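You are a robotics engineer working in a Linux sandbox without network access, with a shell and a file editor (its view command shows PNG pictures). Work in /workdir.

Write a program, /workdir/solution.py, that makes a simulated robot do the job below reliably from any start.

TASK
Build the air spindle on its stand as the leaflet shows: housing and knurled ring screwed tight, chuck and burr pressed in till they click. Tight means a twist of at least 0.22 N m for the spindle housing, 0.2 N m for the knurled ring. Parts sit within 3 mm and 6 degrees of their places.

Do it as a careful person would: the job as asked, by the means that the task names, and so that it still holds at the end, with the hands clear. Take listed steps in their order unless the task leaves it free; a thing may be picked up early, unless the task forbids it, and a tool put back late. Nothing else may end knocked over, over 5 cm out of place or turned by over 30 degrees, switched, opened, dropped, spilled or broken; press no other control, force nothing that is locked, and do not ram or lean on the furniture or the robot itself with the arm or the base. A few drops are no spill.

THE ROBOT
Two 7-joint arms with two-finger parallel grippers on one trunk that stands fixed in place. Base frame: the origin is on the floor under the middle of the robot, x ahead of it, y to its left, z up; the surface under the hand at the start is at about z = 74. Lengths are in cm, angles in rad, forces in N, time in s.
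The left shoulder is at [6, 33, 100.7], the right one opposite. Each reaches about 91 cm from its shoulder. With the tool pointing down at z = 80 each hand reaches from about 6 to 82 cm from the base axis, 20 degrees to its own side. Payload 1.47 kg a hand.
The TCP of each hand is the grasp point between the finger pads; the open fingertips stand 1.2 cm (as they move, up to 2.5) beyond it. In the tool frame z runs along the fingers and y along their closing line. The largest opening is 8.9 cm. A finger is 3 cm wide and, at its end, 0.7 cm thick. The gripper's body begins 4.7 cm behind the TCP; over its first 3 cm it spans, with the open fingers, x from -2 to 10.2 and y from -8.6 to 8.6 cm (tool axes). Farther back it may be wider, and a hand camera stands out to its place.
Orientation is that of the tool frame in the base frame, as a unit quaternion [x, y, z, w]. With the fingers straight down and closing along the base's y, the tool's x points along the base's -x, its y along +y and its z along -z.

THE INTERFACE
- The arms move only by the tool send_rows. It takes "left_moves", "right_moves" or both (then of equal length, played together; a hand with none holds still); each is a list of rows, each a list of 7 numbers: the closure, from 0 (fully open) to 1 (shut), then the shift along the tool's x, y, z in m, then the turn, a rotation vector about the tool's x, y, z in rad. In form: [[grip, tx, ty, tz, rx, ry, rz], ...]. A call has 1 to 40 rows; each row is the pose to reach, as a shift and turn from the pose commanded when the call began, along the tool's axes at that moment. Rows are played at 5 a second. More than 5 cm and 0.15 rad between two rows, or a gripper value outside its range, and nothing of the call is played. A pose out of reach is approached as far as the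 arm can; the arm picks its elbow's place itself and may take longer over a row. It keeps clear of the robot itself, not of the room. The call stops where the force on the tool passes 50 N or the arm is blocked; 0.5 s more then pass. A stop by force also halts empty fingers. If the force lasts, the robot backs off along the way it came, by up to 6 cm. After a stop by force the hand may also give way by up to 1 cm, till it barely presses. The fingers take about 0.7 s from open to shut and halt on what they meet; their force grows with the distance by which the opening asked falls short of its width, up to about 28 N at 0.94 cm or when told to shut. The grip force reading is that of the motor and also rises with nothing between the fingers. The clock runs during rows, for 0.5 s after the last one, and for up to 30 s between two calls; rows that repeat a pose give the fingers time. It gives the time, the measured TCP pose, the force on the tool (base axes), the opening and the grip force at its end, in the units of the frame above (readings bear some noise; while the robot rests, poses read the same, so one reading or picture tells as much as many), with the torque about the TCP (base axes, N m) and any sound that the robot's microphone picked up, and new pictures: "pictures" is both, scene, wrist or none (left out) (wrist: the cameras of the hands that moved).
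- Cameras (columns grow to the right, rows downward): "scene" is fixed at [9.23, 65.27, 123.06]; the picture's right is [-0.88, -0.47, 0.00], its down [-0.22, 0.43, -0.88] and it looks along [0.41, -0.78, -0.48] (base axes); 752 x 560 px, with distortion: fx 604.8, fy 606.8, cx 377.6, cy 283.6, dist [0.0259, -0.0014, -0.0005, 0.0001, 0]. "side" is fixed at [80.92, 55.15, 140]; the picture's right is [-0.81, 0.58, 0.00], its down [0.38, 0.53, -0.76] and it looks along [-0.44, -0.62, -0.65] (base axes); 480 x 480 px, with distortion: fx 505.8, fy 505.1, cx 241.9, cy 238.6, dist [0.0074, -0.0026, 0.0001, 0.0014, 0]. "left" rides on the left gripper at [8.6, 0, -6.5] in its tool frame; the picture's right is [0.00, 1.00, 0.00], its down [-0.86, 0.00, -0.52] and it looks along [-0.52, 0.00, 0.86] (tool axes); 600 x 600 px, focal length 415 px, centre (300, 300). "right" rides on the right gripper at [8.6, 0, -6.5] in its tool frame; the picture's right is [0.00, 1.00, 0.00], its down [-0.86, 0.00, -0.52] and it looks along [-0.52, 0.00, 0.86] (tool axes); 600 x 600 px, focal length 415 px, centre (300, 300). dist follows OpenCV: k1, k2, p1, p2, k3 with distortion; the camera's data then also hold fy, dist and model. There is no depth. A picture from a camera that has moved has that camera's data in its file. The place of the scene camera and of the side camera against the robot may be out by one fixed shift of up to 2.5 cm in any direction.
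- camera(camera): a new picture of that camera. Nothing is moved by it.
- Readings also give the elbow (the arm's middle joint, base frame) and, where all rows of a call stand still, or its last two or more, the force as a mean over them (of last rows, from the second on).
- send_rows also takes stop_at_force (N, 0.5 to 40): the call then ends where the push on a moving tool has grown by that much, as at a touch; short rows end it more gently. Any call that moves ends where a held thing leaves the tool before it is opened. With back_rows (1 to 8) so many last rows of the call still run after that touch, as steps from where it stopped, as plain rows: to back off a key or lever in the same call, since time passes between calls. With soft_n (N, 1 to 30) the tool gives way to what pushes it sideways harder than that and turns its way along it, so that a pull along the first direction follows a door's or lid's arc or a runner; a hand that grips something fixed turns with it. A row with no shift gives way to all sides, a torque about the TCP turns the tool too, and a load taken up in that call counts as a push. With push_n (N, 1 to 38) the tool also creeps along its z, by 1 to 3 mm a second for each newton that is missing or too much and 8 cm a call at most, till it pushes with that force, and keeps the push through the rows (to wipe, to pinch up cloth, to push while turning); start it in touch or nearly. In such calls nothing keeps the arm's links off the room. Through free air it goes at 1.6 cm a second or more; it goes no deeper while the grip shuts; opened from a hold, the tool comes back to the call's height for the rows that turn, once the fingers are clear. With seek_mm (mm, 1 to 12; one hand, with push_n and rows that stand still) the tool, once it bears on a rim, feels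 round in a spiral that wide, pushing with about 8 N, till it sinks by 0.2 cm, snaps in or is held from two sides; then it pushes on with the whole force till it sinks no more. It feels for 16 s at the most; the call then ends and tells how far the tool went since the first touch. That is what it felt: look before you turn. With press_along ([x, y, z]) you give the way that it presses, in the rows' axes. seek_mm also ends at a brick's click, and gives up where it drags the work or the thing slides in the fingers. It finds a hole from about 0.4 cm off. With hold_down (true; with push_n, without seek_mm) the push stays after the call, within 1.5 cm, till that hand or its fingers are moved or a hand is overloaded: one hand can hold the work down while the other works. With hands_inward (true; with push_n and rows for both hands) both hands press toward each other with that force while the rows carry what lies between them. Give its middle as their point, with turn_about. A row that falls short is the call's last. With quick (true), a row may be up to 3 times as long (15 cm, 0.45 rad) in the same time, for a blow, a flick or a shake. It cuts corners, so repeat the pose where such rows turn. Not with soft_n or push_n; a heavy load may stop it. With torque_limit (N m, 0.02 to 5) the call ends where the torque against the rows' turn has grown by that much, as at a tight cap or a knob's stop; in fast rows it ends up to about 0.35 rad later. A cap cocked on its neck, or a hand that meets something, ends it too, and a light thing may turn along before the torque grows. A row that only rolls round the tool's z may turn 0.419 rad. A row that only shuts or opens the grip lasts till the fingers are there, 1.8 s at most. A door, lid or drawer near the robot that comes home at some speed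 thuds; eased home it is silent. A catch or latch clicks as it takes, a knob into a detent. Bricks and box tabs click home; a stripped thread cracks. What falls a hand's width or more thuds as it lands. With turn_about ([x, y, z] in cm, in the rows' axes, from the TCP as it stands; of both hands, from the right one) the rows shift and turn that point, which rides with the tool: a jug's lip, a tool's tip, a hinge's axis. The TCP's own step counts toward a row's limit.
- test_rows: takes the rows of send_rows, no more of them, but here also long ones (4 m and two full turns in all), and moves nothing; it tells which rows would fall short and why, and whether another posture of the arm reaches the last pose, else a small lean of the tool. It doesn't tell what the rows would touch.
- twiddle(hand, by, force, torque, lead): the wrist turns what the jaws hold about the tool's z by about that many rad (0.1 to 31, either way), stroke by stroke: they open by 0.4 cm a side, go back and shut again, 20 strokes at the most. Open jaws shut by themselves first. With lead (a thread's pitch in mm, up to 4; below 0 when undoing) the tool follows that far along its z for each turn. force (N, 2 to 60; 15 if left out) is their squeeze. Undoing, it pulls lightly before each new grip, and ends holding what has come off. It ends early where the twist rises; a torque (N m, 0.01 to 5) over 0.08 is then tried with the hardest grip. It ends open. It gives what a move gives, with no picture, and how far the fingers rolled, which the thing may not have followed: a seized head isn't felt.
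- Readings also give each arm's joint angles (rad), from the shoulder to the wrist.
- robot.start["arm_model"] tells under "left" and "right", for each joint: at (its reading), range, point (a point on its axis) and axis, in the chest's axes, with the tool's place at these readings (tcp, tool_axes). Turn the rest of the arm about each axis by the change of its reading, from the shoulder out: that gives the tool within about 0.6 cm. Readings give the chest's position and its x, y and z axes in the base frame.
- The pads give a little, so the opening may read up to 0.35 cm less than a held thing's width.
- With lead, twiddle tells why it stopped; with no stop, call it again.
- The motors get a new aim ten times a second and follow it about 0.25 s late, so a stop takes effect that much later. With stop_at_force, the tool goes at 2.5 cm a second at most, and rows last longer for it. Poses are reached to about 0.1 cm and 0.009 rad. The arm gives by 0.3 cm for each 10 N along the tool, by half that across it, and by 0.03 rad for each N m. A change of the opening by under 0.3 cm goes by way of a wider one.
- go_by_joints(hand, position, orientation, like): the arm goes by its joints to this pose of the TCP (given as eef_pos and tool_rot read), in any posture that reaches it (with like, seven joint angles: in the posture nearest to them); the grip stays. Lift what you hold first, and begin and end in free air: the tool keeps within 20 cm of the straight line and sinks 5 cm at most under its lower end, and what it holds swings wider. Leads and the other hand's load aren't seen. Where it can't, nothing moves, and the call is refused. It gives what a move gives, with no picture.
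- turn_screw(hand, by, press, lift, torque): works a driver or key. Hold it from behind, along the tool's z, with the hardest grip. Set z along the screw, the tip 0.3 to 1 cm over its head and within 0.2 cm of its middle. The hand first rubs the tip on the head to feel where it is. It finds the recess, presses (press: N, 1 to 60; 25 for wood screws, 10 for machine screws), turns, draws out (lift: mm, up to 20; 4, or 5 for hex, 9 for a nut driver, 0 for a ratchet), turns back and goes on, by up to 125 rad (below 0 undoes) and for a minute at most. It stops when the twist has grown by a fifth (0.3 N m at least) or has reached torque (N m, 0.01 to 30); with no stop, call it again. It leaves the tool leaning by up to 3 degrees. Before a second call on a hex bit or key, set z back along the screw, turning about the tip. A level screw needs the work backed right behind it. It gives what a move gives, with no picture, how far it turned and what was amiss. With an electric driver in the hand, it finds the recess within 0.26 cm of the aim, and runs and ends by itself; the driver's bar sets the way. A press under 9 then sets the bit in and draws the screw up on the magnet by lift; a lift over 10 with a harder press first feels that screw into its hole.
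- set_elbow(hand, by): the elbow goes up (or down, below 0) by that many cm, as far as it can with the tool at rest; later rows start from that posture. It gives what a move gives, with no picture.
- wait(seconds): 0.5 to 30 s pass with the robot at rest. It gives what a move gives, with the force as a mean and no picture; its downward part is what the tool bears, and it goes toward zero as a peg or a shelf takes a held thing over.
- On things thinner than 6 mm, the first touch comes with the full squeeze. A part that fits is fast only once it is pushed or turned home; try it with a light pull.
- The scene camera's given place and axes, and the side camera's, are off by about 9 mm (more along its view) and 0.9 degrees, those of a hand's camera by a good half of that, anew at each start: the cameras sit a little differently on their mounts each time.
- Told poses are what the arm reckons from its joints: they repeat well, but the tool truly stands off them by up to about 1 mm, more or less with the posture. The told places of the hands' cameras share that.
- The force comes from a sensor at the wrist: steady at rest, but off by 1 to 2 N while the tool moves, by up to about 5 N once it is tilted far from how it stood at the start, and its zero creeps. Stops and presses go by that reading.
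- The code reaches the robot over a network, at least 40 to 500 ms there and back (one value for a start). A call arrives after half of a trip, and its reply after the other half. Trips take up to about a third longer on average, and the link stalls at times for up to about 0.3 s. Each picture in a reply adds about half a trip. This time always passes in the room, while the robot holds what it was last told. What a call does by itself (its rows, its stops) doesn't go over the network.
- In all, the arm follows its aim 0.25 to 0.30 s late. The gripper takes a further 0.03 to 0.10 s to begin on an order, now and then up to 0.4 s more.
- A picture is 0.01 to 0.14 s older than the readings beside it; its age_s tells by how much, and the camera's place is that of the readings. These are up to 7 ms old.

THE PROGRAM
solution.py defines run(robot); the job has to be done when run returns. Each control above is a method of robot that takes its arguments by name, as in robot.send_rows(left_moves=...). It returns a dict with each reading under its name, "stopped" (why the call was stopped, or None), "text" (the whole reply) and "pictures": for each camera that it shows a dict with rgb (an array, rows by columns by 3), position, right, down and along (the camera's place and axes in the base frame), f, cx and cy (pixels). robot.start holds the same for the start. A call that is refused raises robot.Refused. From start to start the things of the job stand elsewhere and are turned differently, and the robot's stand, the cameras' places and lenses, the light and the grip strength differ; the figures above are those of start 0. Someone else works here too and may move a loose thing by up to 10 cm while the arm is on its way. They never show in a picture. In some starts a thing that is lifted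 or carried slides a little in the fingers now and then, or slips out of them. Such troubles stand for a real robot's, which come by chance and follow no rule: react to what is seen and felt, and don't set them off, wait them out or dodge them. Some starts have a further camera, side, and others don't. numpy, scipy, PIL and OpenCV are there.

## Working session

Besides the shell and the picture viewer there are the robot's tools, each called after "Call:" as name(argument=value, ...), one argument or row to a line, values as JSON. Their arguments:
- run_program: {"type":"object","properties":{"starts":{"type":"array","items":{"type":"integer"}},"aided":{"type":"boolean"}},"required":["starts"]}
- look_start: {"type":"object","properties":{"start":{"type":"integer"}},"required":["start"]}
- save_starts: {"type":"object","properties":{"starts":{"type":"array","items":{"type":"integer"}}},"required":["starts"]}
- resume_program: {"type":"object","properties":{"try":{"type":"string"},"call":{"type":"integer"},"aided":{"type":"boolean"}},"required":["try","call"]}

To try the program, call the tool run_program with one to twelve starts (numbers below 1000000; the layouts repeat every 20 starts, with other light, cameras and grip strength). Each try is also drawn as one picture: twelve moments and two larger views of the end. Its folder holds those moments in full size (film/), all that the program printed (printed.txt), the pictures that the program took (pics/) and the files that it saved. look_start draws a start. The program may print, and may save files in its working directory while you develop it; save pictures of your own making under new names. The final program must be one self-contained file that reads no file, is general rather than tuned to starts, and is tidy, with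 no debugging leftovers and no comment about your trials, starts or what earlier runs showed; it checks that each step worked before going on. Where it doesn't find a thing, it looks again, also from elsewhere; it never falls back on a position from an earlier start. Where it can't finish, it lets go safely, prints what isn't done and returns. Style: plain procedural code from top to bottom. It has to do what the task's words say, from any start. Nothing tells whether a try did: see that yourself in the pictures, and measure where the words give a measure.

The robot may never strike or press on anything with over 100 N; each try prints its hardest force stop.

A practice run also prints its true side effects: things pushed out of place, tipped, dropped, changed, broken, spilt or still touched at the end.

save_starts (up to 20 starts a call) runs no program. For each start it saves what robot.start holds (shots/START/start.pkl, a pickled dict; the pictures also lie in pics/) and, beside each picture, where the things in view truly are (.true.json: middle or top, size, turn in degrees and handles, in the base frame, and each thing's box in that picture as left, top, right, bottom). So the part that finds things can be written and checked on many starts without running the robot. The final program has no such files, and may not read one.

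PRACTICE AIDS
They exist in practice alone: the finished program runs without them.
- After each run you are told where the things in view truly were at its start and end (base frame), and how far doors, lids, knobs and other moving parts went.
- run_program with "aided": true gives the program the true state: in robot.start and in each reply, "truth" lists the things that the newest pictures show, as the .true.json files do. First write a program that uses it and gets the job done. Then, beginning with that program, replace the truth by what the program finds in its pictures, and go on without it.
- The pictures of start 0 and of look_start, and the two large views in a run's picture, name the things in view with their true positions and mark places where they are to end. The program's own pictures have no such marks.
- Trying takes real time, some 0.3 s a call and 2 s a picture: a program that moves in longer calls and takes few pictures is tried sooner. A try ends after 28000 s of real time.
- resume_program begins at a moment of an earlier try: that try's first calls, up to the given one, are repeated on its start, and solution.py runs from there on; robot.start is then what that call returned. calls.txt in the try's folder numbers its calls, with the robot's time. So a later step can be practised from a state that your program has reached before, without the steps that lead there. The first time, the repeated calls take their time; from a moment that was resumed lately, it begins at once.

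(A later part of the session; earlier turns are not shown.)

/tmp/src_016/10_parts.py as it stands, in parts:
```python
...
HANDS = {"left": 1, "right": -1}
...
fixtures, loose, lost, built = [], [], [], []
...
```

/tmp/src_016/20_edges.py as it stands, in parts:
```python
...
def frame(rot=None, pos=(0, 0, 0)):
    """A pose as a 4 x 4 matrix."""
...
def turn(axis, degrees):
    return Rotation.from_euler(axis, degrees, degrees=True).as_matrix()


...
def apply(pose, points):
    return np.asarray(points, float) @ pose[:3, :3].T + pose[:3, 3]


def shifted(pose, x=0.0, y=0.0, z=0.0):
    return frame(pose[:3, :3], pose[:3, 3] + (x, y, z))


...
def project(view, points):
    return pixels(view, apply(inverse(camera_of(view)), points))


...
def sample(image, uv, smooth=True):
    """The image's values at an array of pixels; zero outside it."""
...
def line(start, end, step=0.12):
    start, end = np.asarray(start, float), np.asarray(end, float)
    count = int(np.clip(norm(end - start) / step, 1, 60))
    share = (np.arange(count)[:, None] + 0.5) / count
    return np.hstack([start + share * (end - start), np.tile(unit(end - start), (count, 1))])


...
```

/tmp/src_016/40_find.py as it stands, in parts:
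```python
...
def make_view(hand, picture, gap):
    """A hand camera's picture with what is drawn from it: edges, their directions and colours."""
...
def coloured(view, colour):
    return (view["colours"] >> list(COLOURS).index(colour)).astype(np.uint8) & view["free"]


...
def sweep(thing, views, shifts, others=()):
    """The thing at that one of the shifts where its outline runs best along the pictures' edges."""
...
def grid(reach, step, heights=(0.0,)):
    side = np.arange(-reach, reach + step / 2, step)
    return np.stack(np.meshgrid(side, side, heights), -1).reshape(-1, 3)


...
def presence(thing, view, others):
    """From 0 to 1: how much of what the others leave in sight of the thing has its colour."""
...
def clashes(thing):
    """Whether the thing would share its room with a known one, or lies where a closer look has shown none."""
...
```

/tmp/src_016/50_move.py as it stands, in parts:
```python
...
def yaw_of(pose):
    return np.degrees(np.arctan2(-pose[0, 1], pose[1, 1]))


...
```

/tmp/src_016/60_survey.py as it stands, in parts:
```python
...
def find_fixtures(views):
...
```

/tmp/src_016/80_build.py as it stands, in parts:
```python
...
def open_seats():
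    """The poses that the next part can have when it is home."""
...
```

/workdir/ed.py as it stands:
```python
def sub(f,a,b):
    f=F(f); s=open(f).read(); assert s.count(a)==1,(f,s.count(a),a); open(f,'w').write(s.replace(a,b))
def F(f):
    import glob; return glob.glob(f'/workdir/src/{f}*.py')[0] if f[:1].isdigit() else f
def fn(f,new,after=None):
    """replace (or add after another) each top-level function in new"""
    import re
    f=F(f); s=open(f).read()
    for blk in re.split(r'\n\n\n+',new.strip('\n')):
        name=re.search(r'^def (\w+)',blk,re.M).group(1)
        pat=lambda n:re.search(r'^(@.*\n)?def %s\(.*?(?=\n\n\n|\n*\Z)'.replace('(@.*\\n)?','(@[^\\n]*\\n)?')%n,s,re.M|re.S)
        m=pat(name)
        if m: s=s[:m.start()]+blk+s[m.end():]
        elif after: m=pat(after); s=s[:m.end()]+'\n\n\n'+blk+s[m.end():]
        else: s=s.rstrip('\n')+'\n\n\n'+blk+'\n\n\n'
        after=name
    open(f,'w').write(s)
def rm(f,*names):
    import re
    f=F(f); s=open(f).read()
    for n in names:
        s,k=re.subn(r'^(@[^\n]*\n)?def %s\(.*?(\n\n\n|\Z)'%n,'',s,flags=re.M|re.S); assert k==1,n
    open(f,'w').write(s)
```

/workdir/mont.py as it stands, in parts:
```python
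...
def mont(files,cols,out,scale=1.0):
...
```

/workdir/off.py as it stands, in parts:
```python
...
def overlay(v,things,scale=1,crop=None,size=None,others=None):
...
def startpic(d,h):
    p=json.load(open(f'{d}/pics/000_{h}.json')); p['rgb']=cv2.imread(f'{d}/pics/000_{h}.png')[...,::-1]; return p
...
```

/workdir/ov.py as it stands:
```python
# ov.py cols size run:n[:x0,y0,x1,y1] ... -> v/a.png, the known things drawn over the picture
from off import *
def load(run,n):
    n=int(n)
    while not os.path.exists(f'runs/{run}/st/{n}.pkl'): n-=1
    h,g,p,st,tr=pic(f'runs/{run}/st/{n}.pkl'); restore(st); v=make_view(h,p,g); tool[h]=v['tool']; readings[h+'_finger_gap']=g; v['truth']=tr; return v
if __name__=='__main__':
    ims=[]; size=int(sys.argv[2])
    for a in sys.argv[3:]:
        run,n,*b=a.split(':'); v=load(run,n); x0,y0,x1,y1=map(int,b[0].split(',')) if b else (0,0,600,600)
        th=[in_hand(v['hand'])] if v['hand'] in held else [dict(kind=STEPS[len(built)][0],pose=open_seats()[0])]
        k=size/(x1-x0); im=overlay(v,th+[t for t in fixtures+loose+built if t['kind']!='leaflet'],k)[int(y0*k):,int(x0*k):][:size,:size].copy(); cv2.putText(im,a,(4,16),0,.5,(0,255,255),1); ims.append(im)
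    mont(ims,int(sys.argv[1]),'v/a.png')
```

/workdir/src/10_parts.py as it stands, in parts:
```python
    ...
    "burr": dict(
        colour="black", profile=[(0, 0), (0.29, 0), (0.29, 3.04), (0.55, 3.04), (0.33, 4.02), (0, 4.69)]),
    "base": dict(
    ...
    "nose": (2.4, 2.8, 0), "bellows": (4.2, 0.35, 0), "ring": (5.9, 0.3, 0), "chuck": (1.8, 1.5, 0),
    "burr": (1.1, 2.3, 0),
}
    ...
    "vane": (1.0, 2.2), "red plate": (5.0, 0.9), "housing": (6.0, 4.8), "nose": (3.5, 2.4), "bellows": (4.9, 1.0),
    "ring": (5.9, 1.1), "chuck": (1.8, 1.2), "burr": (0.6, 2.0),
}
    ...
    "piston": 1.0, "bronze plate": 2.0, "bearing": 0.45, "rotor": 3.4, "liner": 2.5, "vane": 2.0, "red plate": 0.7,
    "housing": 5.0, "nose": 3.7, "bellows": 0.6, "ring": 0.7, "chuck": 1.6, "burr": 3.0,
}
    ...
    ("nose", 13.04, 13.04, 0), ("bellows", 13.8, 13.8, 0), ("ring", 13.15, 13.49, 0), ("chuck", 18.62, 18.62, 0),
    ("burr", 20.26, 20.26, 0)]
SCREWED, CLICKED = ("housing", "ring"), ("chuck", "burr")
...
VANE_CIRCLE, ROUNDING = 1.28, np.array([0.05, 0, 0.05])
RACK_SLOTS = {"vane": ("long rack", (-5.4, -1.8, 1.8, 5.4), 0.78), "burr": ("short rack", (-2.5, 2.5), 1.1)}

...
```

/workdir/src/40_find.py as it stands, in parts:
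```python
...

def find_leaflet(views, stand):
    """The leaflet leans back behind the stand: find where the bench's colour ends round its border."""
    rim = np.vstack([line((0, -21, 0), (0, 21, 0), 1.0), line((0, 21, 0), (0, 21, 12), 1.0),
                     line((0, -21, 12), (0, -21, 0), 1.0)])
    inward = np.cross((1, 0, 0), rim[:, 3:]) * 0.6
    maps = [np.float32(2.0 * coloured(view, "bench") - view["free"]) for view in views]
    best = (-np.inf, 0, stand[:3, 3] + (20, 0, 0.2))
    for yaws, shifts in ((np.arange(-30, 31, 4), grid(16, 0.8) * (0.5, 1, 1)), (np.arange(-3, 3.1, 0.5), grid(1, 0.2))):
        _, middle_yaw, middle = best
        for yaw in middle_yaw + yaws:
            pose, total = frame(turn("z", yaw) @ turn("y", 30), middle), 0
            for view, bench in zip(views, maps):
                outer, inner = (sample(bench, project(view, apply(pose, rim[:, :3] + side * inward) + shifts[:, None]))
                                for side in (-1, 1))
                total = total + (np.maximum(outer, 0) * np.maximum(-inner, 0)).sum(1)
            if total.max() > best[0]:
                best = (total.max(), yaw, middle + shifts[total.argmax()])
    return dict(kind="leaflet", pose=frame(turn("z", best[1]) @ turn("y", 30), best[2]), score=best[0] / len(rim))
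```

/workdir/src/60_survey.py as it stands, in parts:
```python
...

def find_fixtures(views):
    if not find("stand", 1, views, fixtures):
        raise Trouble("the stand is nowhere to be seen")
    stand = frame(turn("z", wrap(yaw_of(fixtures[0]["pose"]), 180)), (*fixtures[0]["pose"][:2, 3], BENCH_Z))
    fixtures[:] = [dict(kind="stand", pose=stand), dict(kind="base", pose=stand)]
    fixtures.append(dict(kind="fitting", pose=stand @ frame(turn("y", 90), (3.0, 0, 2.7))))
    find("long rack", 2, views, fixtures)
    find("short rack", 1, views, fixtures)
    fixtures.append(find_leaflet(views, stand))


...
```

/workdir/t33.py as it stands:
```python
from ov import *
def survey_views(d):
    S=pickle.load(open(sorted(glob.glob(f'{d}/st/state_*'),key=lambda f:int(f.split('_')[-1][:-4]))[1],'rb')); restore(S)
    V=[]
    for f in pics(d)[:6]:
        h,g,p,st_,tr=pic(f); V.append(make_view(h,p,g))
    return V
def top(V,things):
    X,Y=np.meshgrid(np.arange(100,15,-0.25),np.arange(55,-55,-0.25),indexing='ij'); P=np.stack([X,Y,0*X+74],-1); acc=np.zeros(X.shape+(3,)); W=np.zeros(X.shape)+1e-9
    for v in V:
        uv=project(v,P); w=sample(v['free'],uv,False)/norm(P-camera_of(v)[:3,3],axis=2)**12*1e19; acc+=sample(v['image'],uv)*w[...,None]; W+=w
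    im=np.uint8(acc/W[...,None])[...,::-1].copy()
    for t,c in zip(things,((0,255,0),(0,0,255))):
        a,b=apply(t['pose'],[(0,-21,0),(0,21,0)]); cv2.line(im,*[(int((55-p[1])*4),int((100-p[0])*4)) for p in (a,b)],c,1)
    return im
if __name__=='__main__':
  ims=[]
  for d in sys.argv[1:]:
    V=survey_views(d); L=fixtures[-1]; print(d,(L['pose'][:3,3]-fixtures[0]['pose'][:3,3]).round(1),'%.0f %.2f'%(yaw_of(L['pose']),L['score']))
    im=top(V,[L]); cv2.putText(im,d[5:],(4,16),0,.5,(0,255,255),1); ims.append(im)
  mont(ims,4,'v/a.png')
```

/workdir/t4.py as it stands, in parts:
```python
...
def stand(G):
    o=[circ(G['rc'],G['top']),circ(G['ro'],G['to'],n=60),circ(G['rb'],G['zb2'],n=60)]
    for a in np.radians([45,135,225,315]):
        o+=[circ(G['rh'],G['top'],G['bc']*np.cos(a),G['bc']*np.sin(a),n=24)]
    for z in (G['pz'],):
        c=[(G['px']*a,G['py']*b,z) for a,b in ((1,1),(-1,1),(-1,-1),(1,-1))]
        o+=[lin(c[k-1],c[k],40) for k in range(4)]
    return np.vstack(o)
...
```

View /workdir/v/a.png

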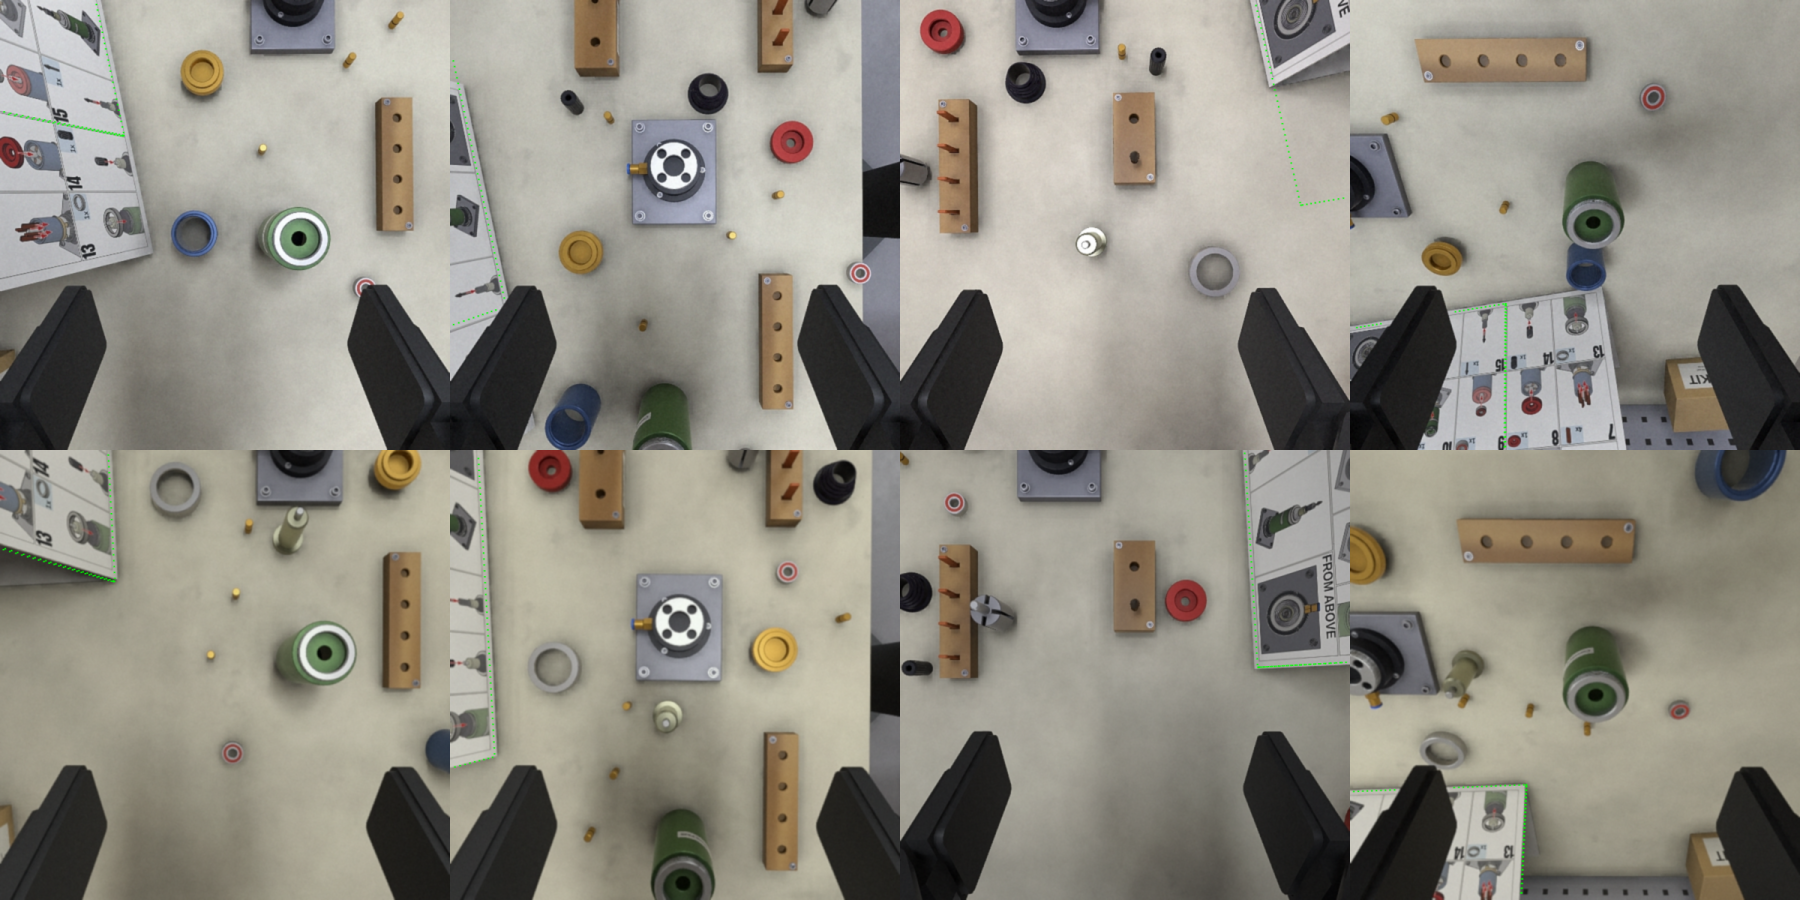

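```bash
cd /workdir; cat > /tmp/e1.py <<'E'
import sys; sys.path.insert(0,'/workdir')
from ed import *
fn('40','''
def find_leaflet(views, stand):
    """The leaflet leans back behind the stand: find where print covers its face and the bench round it is plain."""
    face = np.mgrid[0:1, -20:21:2, 1:16:2].reshape(3, -1).T
    around = np.vstack([line((-1.5, -23, 0), (-1.5, 23, 0), 1.0), line((0, 23, 0), (0, 23, 8), 1.0),
                        line((0, -23, 0), (0, -23, 8), 1.0)])[:, :3]
    points, signs = np.vstack([face, around]), np.r_[np.ones(len(face)), -np.ones(len(around))]
    maps = [(cv2.morphologyEx(np.float32(norm(view["grain"], axis=2) > 0.15), cv2.MORPH_CLOSE, np.ones((25, 25))) - 0.6)
            * view["free"][::2, ::2] for view in views]
    best = (-np.inf, 0, stand[:3, 3] + (22, 0, 0.2))
    for yaws, shifts in ((np.arange(-30, 31, 5), grid(20, 2) * (0.5, 1, 1)), (np.arange(-4, 4.1), grid(2, 0.4))):
        _, middle_yaw, middle = best
        for yaw in middle_yaw + yaws:
            spots = apply(frame(turn("z", yaw) @ turn("y", 30), middle), points) + shifts[:, None]
            total = sum(sample(printed, project(view, spots) / 2) @ signs for view, printed in zip(views, maps))
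            if total.max() > best[0]:
                best = (total.max(), yaw, middle + shifts[total.argmax()])
    turned = [dict(kind="leaflet", pose=frame(turn("z", best[1] + yaw) @ turn("y", 30), best[2])) for yaw in range(-3, 4)]
    return max((sweep(thing, views, grid(1.6, 0.2)) for thing in turned), key=lambda thing: thing["score"])
''')
sub('10','''profile=[(0, 0), (0.29, 0), (0.29, 3.04), (0.55, 3.04), (0.33, 4.02), (0, 4.69)]),''','''profile=[(0, 0.02), (0.28, 0.02), (0.29, 3.39), (0.56, 3.39), (0.29, 4.5), (0, 5.04)]),''')
sub('10','"burr": (1.1, 2.3, 0)','"burr": (1.1, 2.65, 0)')
sub('10','"burr": (0.6, 2.0)','"burr": (0.6, 2.2)')
sub('10','"burr": 3.0,','"burr": 1.6,')
sub('10','("burr", 20.26, 20.26, 0)','("burr", 19.91, 19.91, 0)')
sub('10','(-2.5, 2.5), 1.1)','(-2.5, 2.5), 0.75)')
E
python3 /tmp/e1.py; cat > t34.py <<'E'
from t33 import *
ims=[]
for d in sys.argv[1:]:
    V=survey_views(d); F=[make_view(h,startpic(d,h),8.88) for h in HANDS]; t0=time.time()
    L=find_leaflet(V+F,fixtures[0]['pose']); print(d,(L['pose'][:3,3]-fixtures[0]['pose'][:3,3]).round(1),'%.0f %.2f  %.1fs'%(yaw_of(L['pose']),L['score'],time.time()-t0))
    im=top(V,[L,fixtures[-1]])[:220]; cv2.putText(im,d[5:],(4,16),0,.5,(0,255,255),1); ims.append(im)
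mont(ims,4,'v/a.png')
E
rm -f v/a.png; python3 t34.py runs/016_start* runs/013_start*
```

```text
runs/016_start20 [12.8 -3.6  0.2] -27 0.03  0.6s
runs/016_start22 [12.4  0.4  0.2] -28 0.02  0.6s
runs/016_start24 [20.2  6.8  0.2] -9 0.06  0.6s
runs/016_start26 [20.8  9.8  0.2] 12 0.09  0.6s
runs/016_start27 [17.4 -9.6  0.2] 22 0.02  0.6s
runs/016_start28 [18.6 -7.2  0.2] -5 0.06  0.6s
runs/016_start30 [22.   5.2  0.2] 3 0.08  0.6s
runs/016_start32 [17.2  3.   0.2] 23 0.02  0.6s
runs/016_start36 [11.4 -4.   0.2] -34 0.04  0.6s
runs/016_start37 [23.2  6.   0.2] 9 0.11  0.6s
runs/016_start39 [22.6 -1.2  0.2] 12 0.12  0.6s
runs/016_start75 [24.4  0.6  0.2] -4 0.08  0.6s
runs/013_start11 [22.6 -1.2  0.2] 5 0.07  0.6s
runs/013_start13 [23.  -3.6  0.2] 4 0.09  0.6s
runs/013_start14 [23.6 -3.2  0.2] -6 0.08  0.6s
runs/013_start16 [11.4 -3.4  0.2] -33 0.03  0.6s
runs/013_start17 [22.6  6.   0.2] 8 0.09  0.6s
runs/013_start20 [12.8 -3.8  0.2] -27 0.03  0.6s
runs/013_start29 [ 17.6 -13.6   0.2] 4 0.09  0.6s
runs/013_start38 [20.2  6.   0.2] -1 0.03  0.6s
runs/013_start41 [12.6 -0.4  0.2] 22 0.01  0.6s
runs/013_start43 [19.2  1.   0.2] 2 0.04  0.6s
runs/013_start55 [23.2  0.4  0.2] -1 0.05  0.6s
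runs/013_start6 [18.6 10.6  0.2] 2 0.04  0.6s
```

View /workdir/v/a.png

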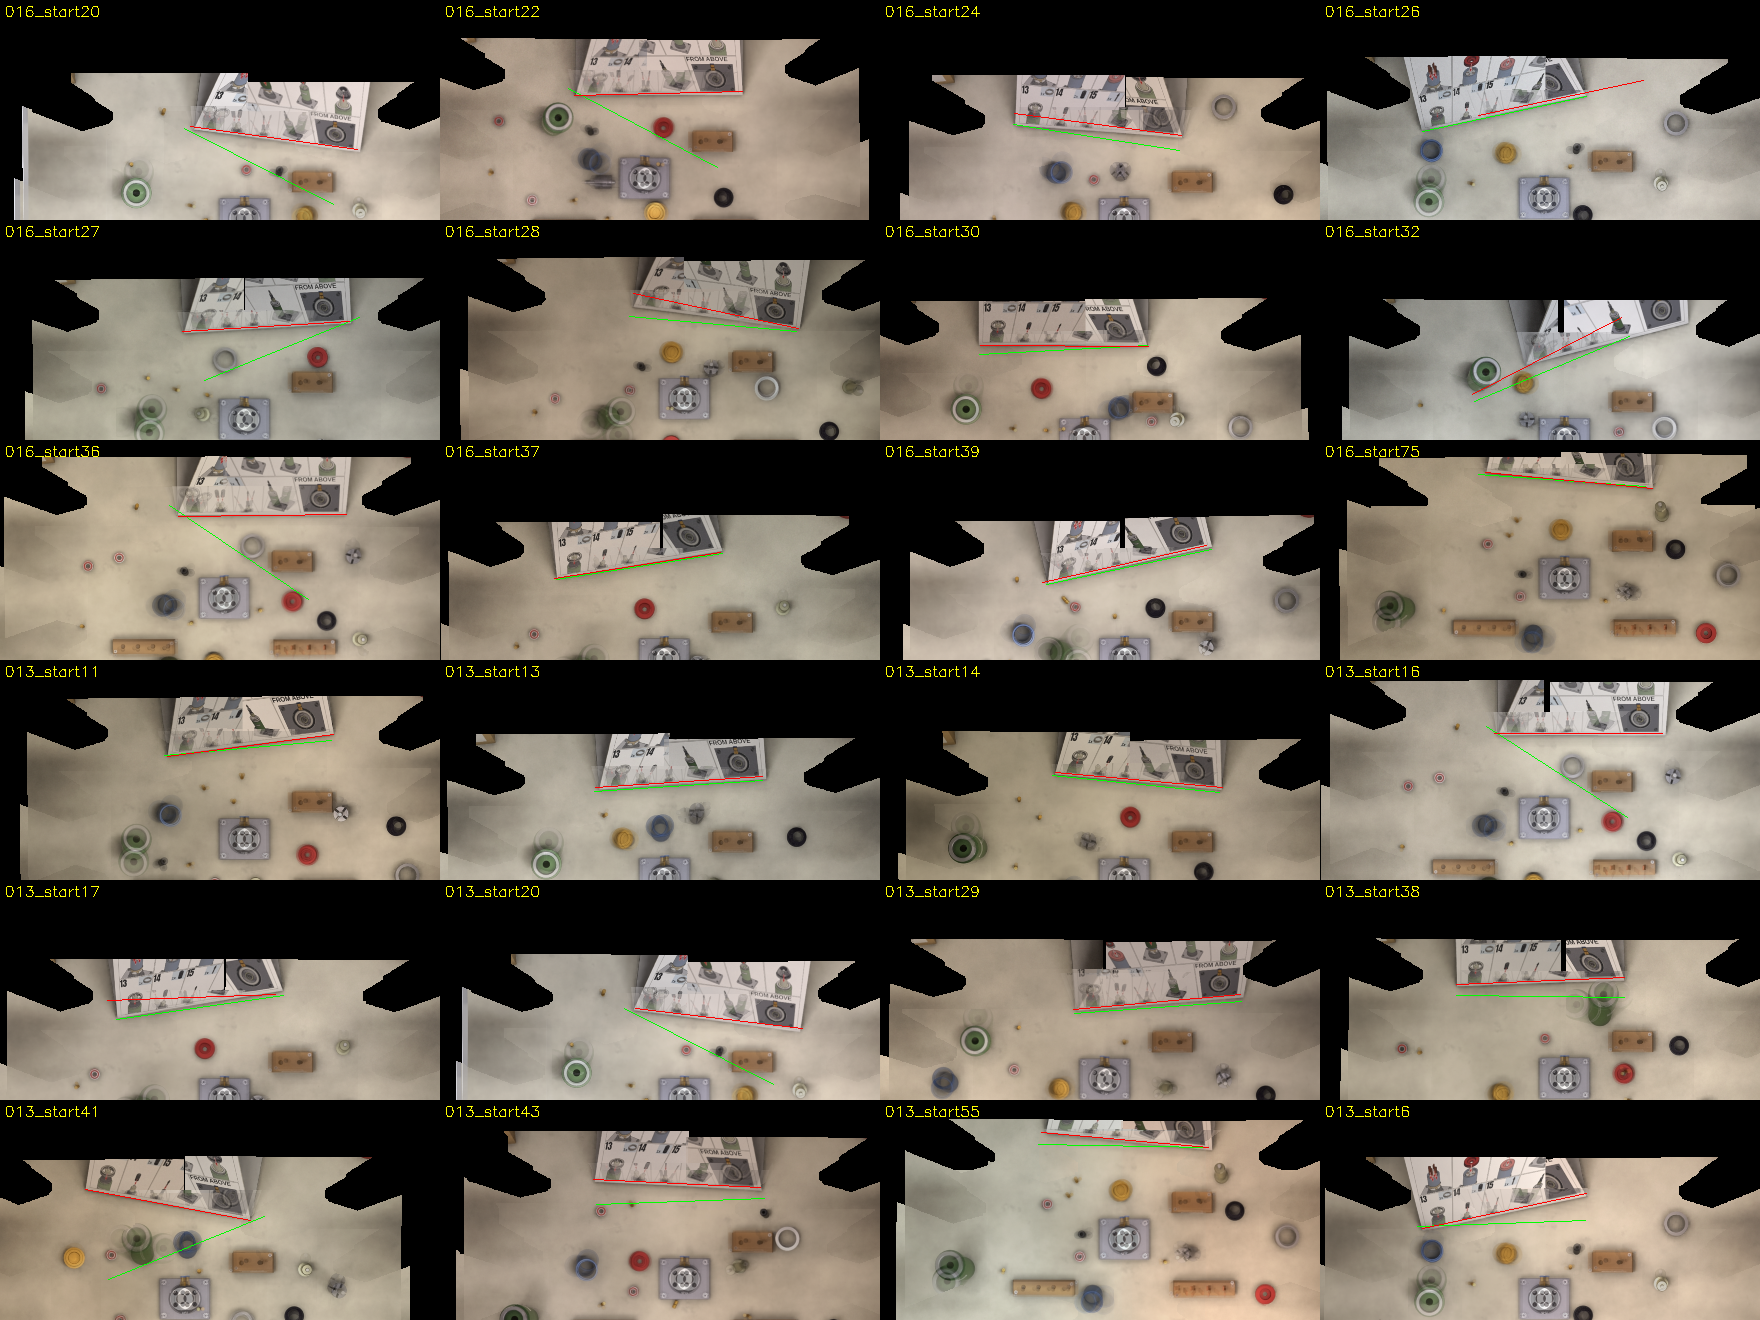

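```bash
cd /workdir; cat > /tmp/e1.py <<'E'
import sys; sys.path.insert(0,'/workdir')
from ed import *
fn('40','''
def find_leaflet(views, stand):
    """The leaflet leans back behind the stand: find its long lower edge first, then its ends along that."""
    best = dict(pose=shifted(stand, 22, 0, 0.2))
    for yaws, reach in ((np.arange(-25, 26), 9), (np.arange(-2, 2.1, 0.5), 2)):
        turned = [dict(kind="leaflet", pose=frame(turn("z", yaw_of(best["pose"]) + yaw) @ turn("y", 30), best["pose"][:3, 3]))
                  for yaw in yaws]
        ahead = np.outer(np.arange(-reach, reach, 0.15), (1, 0, 0))
        best = max((sweep(thing, views, ahead) for thing in turned), key=lambda thing: thing["score"])
        best = sweep(best, views, np.outer(np.arange(-24, 24, 0.15), best["pose"][:3, 1]))
    return best
''')
E
python3 /tmp/e1.py; rm -f v/a.png; python3 t34.py runs/016_start* runs/013_start* | awk '{printf "%s; ", $0} END {print ""}' | sed 's/runs.//g; s/  */ /g'
```

```text
016_start20 [19.4 -7.9 0.2] -8 0.15 0.8s; 016_start22 [20.7 -3.6 0.2] 0 0.13 0.8s; 016_start24 [21.8 6.1 0.2] -4 0.15 0.8s; 016_start26 [21.2 10. 0.2] 12 0.11 0.8s; 016_start27 [22.5 -5.8 0.2] 3 0.14 0.8s; 016_start28 [20.2 -7.9 0.2] -7 0.14 0.8s; 016_start30 [23.2 5.2 0.2] -1 0.14 0.8s; 016_start32 [ 23.4 -10.5 0.2] 14 0.12 0.9s; 016_start36 [20.8 -9.3 0.2] 0 0.13 0.9s; 016_start37 [23.7 5.9 0.2] 9 0.13 0.8s; 016_start39 [23.3 -1.3 0.2] 13 0.16 0.8s; 016_start75 [24.5 -1.2 0.2] -5 0.12 0.9s; 013_start11 [23.4 -1.6 0.2] 7 0.14 0.8s; 013_start13 [23.5 -4.5 0.2] 4 0.14 0.9s; 013_start14 [24.2 -3.6 0.2] -5 0.12 0.9s; 013_start16 [20.6 -9.4 0.2] -0 0.13 0.9s; 013_start17 [23.5 5.9 0.2] 9 0.14 0.9s; 013_start20 [19.3 -8. 0.2] -7 0.14 0.9s; 013_start29 [ 18.5 -13.9 0.2] 5 0.13 0.8s; 013_start38 [23.6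 5.8 0.2] 2 0.13 0.9s; 013_start41 [23.6 4.3 0.2] -10 0.14 0.9s; 013_start43 [23.1 1.6 0.2] -3 0.15 0.9s; 013_start55 [24.2 -1.2 0.2] -6 0.11 0.9s; 013_start6 [21.2 9.8 0.2] 12 0.13 0.9s; 
```

View /workdir/v/a.png

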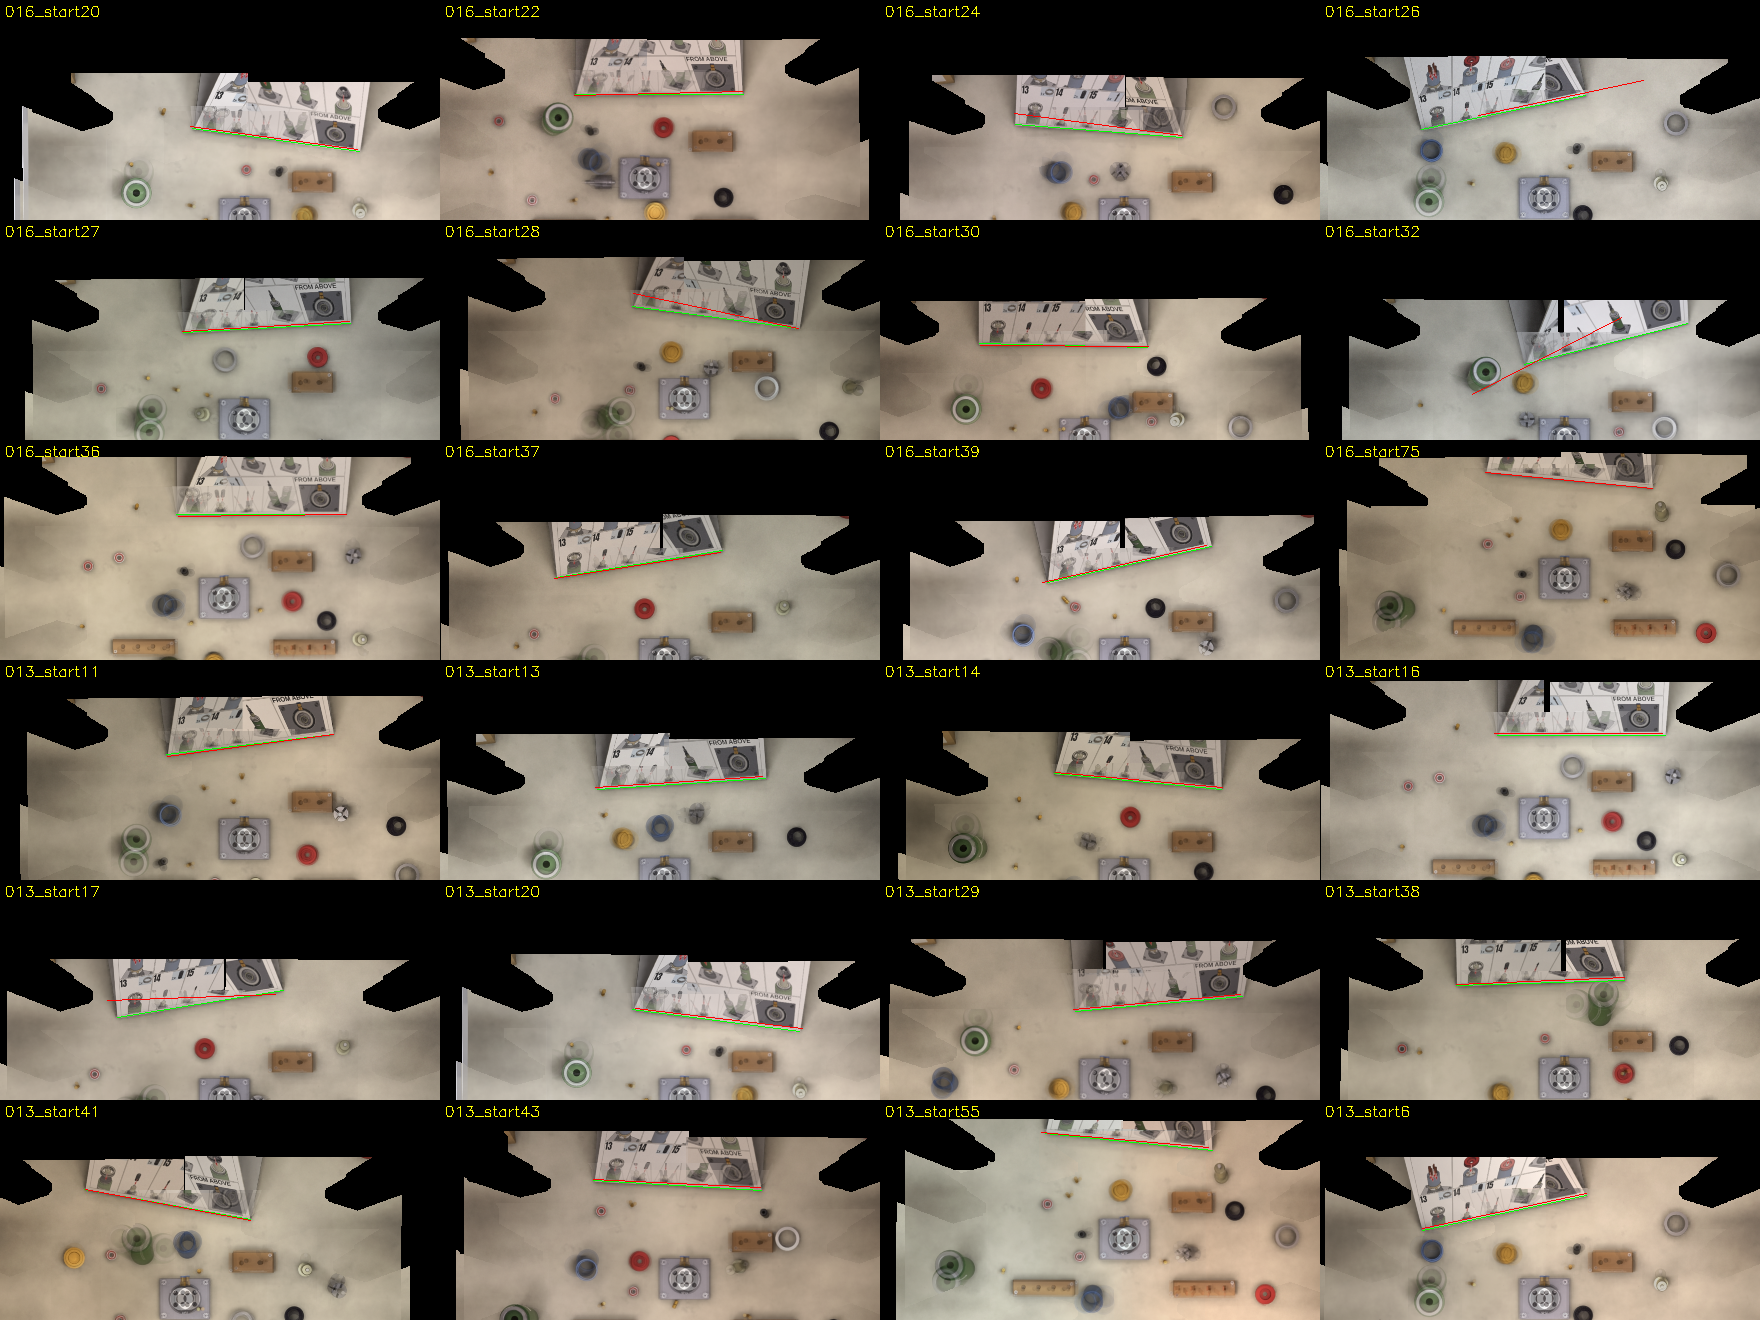

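```bash
cd /workdir; cat > /tmp/e1.py <<'E'
import sys; sys.path.insert(0,'/workdir')
from ed import *
sub('60','''    fixtures.append(find_leaflet(views, stand))
''','')
sub('60','''    find_fixtures(views)
''','''    find_fixtures(views)
    fixtures.append(find_leaflet(views + first, fixtures[0]["pose"]))
''')
E
python3 /tmp/e1.py; cat > lf.sh <<'E'
#!/bin/sh
# lf.sh run from to [width] : full log, compact
awk -v a=$2 -v b=$3 '$1>=a && $1<=b' runs/$1/dbg.txt | grep -v -e SNAP -e '  top' | sed 's/  */ /g; s/ Tz [-0-9.]*//; s/ q [-0-9. ]*/ /; s/send_ro //; s/stop_at_force/saf/; s/stops so far.*//; s/stopped in row//; s/\[ /[/g' | cut -c1-${4:-150}
E
chmod +x lf.sh; ./lf.sh 016_start32 500 521; ./lf.sh 016_start32 905 918;  ./lf.sh 016_start30 255 283;  ./lf.sh 016_start30 464 485
```

```text
 502.7 #243 pic
 502.7 inhand [-0. -0. 0.] 0.94, moved 0.94
 502.7 work [0.15 0.04] 0.62
 502.7 slots [0.03 -0.07 -0. ] 77.5 0.59
 502.7 err [0.1 -0.07]
 502.7 #244 r 23 {'saf': 4} [43.41, -5.5, 87.89] F [-0.3, -0.4, 0.7] gap 0.32  23 (right hand): TOUCH
 509.1 TOUCH vane 0.03 [0.02 0.07]
 509.1 #245 r 1 [43.41, -5.49, 87.93] F [-0.4, -0.1, 1.3] gap 1.08 
 510.3 #246 r 8 [38.51, -8.64, 92.48] F [-0.2, -0.2, 0.3] gap 1.08 
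 512.7 #247 pic
 512.7 work [0.03 0. ] 0.59
 512.7 SEEN vane ['-0.00/0.16', '0.99/0.28']
 512.7 TROUBLE the vane is not seen in its place
 512.7 #248 wait r 0 {'seconds': 0.5} [38.54, -8.58, 92.5] F [-0.1, -0.3, 0.2] gap 1.08 
 514.6 #249 r 16 [41.38, -14.03, 96.82] F [-0.4, -0.1, 0.3] gap 8.89 
 518.6 #250 pic
 518.6 #251 r 5 [50.31, -4.87, 96.77] F [-0.3, -0.3, 0.3] gap 8.89 
 521.0 #252 pic
 521.0 work [-0.14 -0.15] 0.63
 521.0 SEEN vane ['0.00/0.06', '0.52/0.06']
 521.0 work [-0.01 -0.01] 0.62
 521.0 SEEN vane ['-0.00/0.41', '0.52/0.18']
 521.0 work [-0.01 -0.01] 0.62
 521.0 SEEN vane ['0.00/0.14', '0.49/0.06']
 521.0 #253 r 14 [32.1, -52.02, 98.15] F [-0.3, -0.2, 0.1] gap 8.89 
 907.6 #292 pic
 907.6 inhand [-0.01 0. 0. ] 0.97, moved 0.97
 907.6 work [0.07 0.18] 0.55
 907.6 slots [0.01 -0.04 -0. ] 76.5 0.65
 907.6 err [0.01 0.16]
 907.6 #293 r 23 {'saf': 4} [45.09, -8.21, 87.86] F [-0.3, -0.1, 0.6] gap 0.32  23 (right hand): TOUCH
 914.2 TOUCH vane 0.01 [0.05 -0.01]
 914.2 #294 r 1 [45.1, -8.21, 87.9] F [-0.6, -0.4, 1.0] gap 1.08 
 915.4 #295 r 8 [48.02, -12.98, 92.62] F [-0.5, -0.2, -0.1] gap 1.08 
 917.8 #296 pic
 917.8 work [-0.02 -0.01] 0.55
 917.8 SEEN vane ['-0.00/0.16', '0.49/0.33']
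 917.8 PLAN vane right foot cost 2.5 [40.88 -28.09 74.15] roll 255 stretch 27.3 gap 2.4
 917.8 #297 r 7 [40.68, -29.33, 87.03] F [-0.3, -0.1, -0.2] gap 2.42 
 257.1 TOUCH bronze plate 0.02 [-0. 0.05]
 257.1 #115 r 1 [45.44, 3.96, 81.86] F [-0.1, 0.9, 0.1] gap 5.68 
 258.1 #116 r 4 [45.37, 4.03, 84.78] F [-0.2, 1.1, -0.2] gap 5.68 
 259.6 #117 pic
 259.6 work [-0.03 -0. ] 0.55
 259.6 SEEN bronze plate ['-0.00/0.69', '0.57/0.26']
 259.6 PLAN bearing right top cost 0.5 [29.14 -2.22 74.41] roll 232 stretch 30.9 gap 4.0
 259.6 #118 r 2 [45.45, 4.0, 86.59] F [-0.3, 1.0, -0.3] gap 5.68 
 261.7 #119 r 6 [29.18, -2.32, 86.85] F [-0.2, 1.0, -0.2] gap 4.0 
 263.6 #120 pic
 263.6 #121 r 4 [29.1, -2.31, 79.72] F [-0.4, 0.7, -0.2] gap 4.0 
 265.3 #122 pic
 265.3 PICK bearing right seen [29.24 -2.06 73.99] [0.1 0.16 -0. ] up 1.00 score 0.63 share 0.63
 265.3 #123 r 4 {'saf': 5} [29.26, -2.19, 76.77] F [0.1, 0.9, 0.1] gap 3.96 
 267.6 #124 r 1 [29.27, -2.18, 76.78] F [0.1, 1.0, 0.0] gap 1.4 
 269.1 #125 pic
 269.1 #126 r 1 [29.27, -2.18, 76.78] F [-0.3, 0.8, 0.1] gap 3.35 
 270.8 TROUBLE the fingers did not close on the bearing
 270.8 #127 wait r 0 {'seconds': 0.5} [29.27, -2.18, 76.78] F [0.1, 0.9, -0.1] gap 3.35 
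 271.9 PLAN bearing left top cost 0.6 [29.24 -2.06 74.41] roll 266 stretch 34.5 gap 4.0
 271.9 #128 r 22 [32.03, -52.04, 97.92] F [-0.1, 0.7, 0.2] gap 3.4 
 277.5 #129 go_by_j r 0 {'position': [32.03, -52.04, 97.92], 'orientation': [0.99, 0.138, -0.001, 0.0], 'like': [-0.63, -0.5, 0.0, 2.5, 0.0, 1.15, -0.
 279.1 #130 l 15 [29.25, -2.15, 86.94] F [0.1, -0.3, -0.1] gap 3.96 
 282.8 #131 pic
 282.8 GONE bearing [29.24 -2.06 74.41]
 282.8 #132 l 15 [31.98, 51.91, 98.19] F [0.0, -0.3, 0.1] gap 3.96 
 464.0 #232 r 8 [41.76, 10.36, 92.33] F [0.4, 0.6, -0.2] gap 1.08 
 466.3 #233 pic
 466.3 work [-0.11 0.04] 0.59
 466.3 SEEN vane ['-0.00/0.69', '0.52/0.37']
 466.3 TROUBLE no hand can get at the vane
 466.3 #234 wait r 0 {'seconds': 0.5} [41.72, 10.39, 92.35] F [-0.3, 0.4, -0.1] gap 1.08 
 475.0 #235 r 26 [47.6, -21.08, 96.89] F [-0.5, 0.8, -0.6] gap 8.88 
 480.9 #236 pic
 480.9 #237 r 5 [56.53, -12.13, 96.8] F [-0.5, 0.9, -0.7] gap 8.88 
 482.8 #238 pic
 482.8 #239 r 4 [56.42, -11.06, 102.06] F [-0.4, 0.7, -1.0] gap 8.88 
```

```bash
cd /workdir; cat > t35.py <<'E'
from ov import *
ims=[]
for run,n in (('016_start32',247),('016_start32',296),('016_start32',252)):
    v=load(run,n); seats=open_seats()
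    t=max([dict(kind='vane',pose=s) for s in seats],key=lambda t:presence(t,v,fixtures+built)); print(presence(t,v,fixtures+built),v['bench'])
    ims.append(overlay(v,[t],crop=40,size=400,others=built))
    w=dict(v,image=v['image'].copy()); w['image'][coloured(v,'fibre')>0]=(255,0,255); ims.append(overlay(w,[t],crop=40,size=400,others=built))
for n in (236,238):
    v=load('016_start30',n); t=lost[0]; ims.append(overlay(v,[t]+[x for x in loose+fixtures if x['kind']!='leaflet'],crop=50,size=400)); print([ (x['name'],x['centre']) for x in (v['truth']['things'] if isinstance(v['truth'],dict) else v['truth']) if 'vane' in x['name'] or 'bearing' in x['name']], clashes(t))
mont(ims,4,'v/a.png')
E
rm -f v/a.png; python3 t35.py
```

```text
0.6300813008130082 [0.02 0.05 5.24]
0.8130081300813008 [0.02 0.05 5.24]
0.36821705426356593 [0.02 0.04 5.32]
[('fibre vane', [45.6, 5.3, 83.1]), ('fibre vane', [45.5, 2.8, 83.1]), ('fibre vane', [44.3, 4.1, 83.1]), ('fibre vane', [51.5, -13.0, 74.5]), ('ball bearing', [49.9, -12.8, 74.4]), ('ball bearing', [45.5, 4.0, 80.7])] False
[('fibre vane', [45.6, 5.3, 83.1]), ('fibre vane', [45.5, 2.8, 83.1]), ('fibre vane', [44.3, 4.1, 83.1]), ('fibre vane', [51.5, -13.0, 74.5]), ('ball bearing', [49.9, -12.8, 74.4]), ('ball bearing', [45.5, 4.0, 80.7])] False
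```

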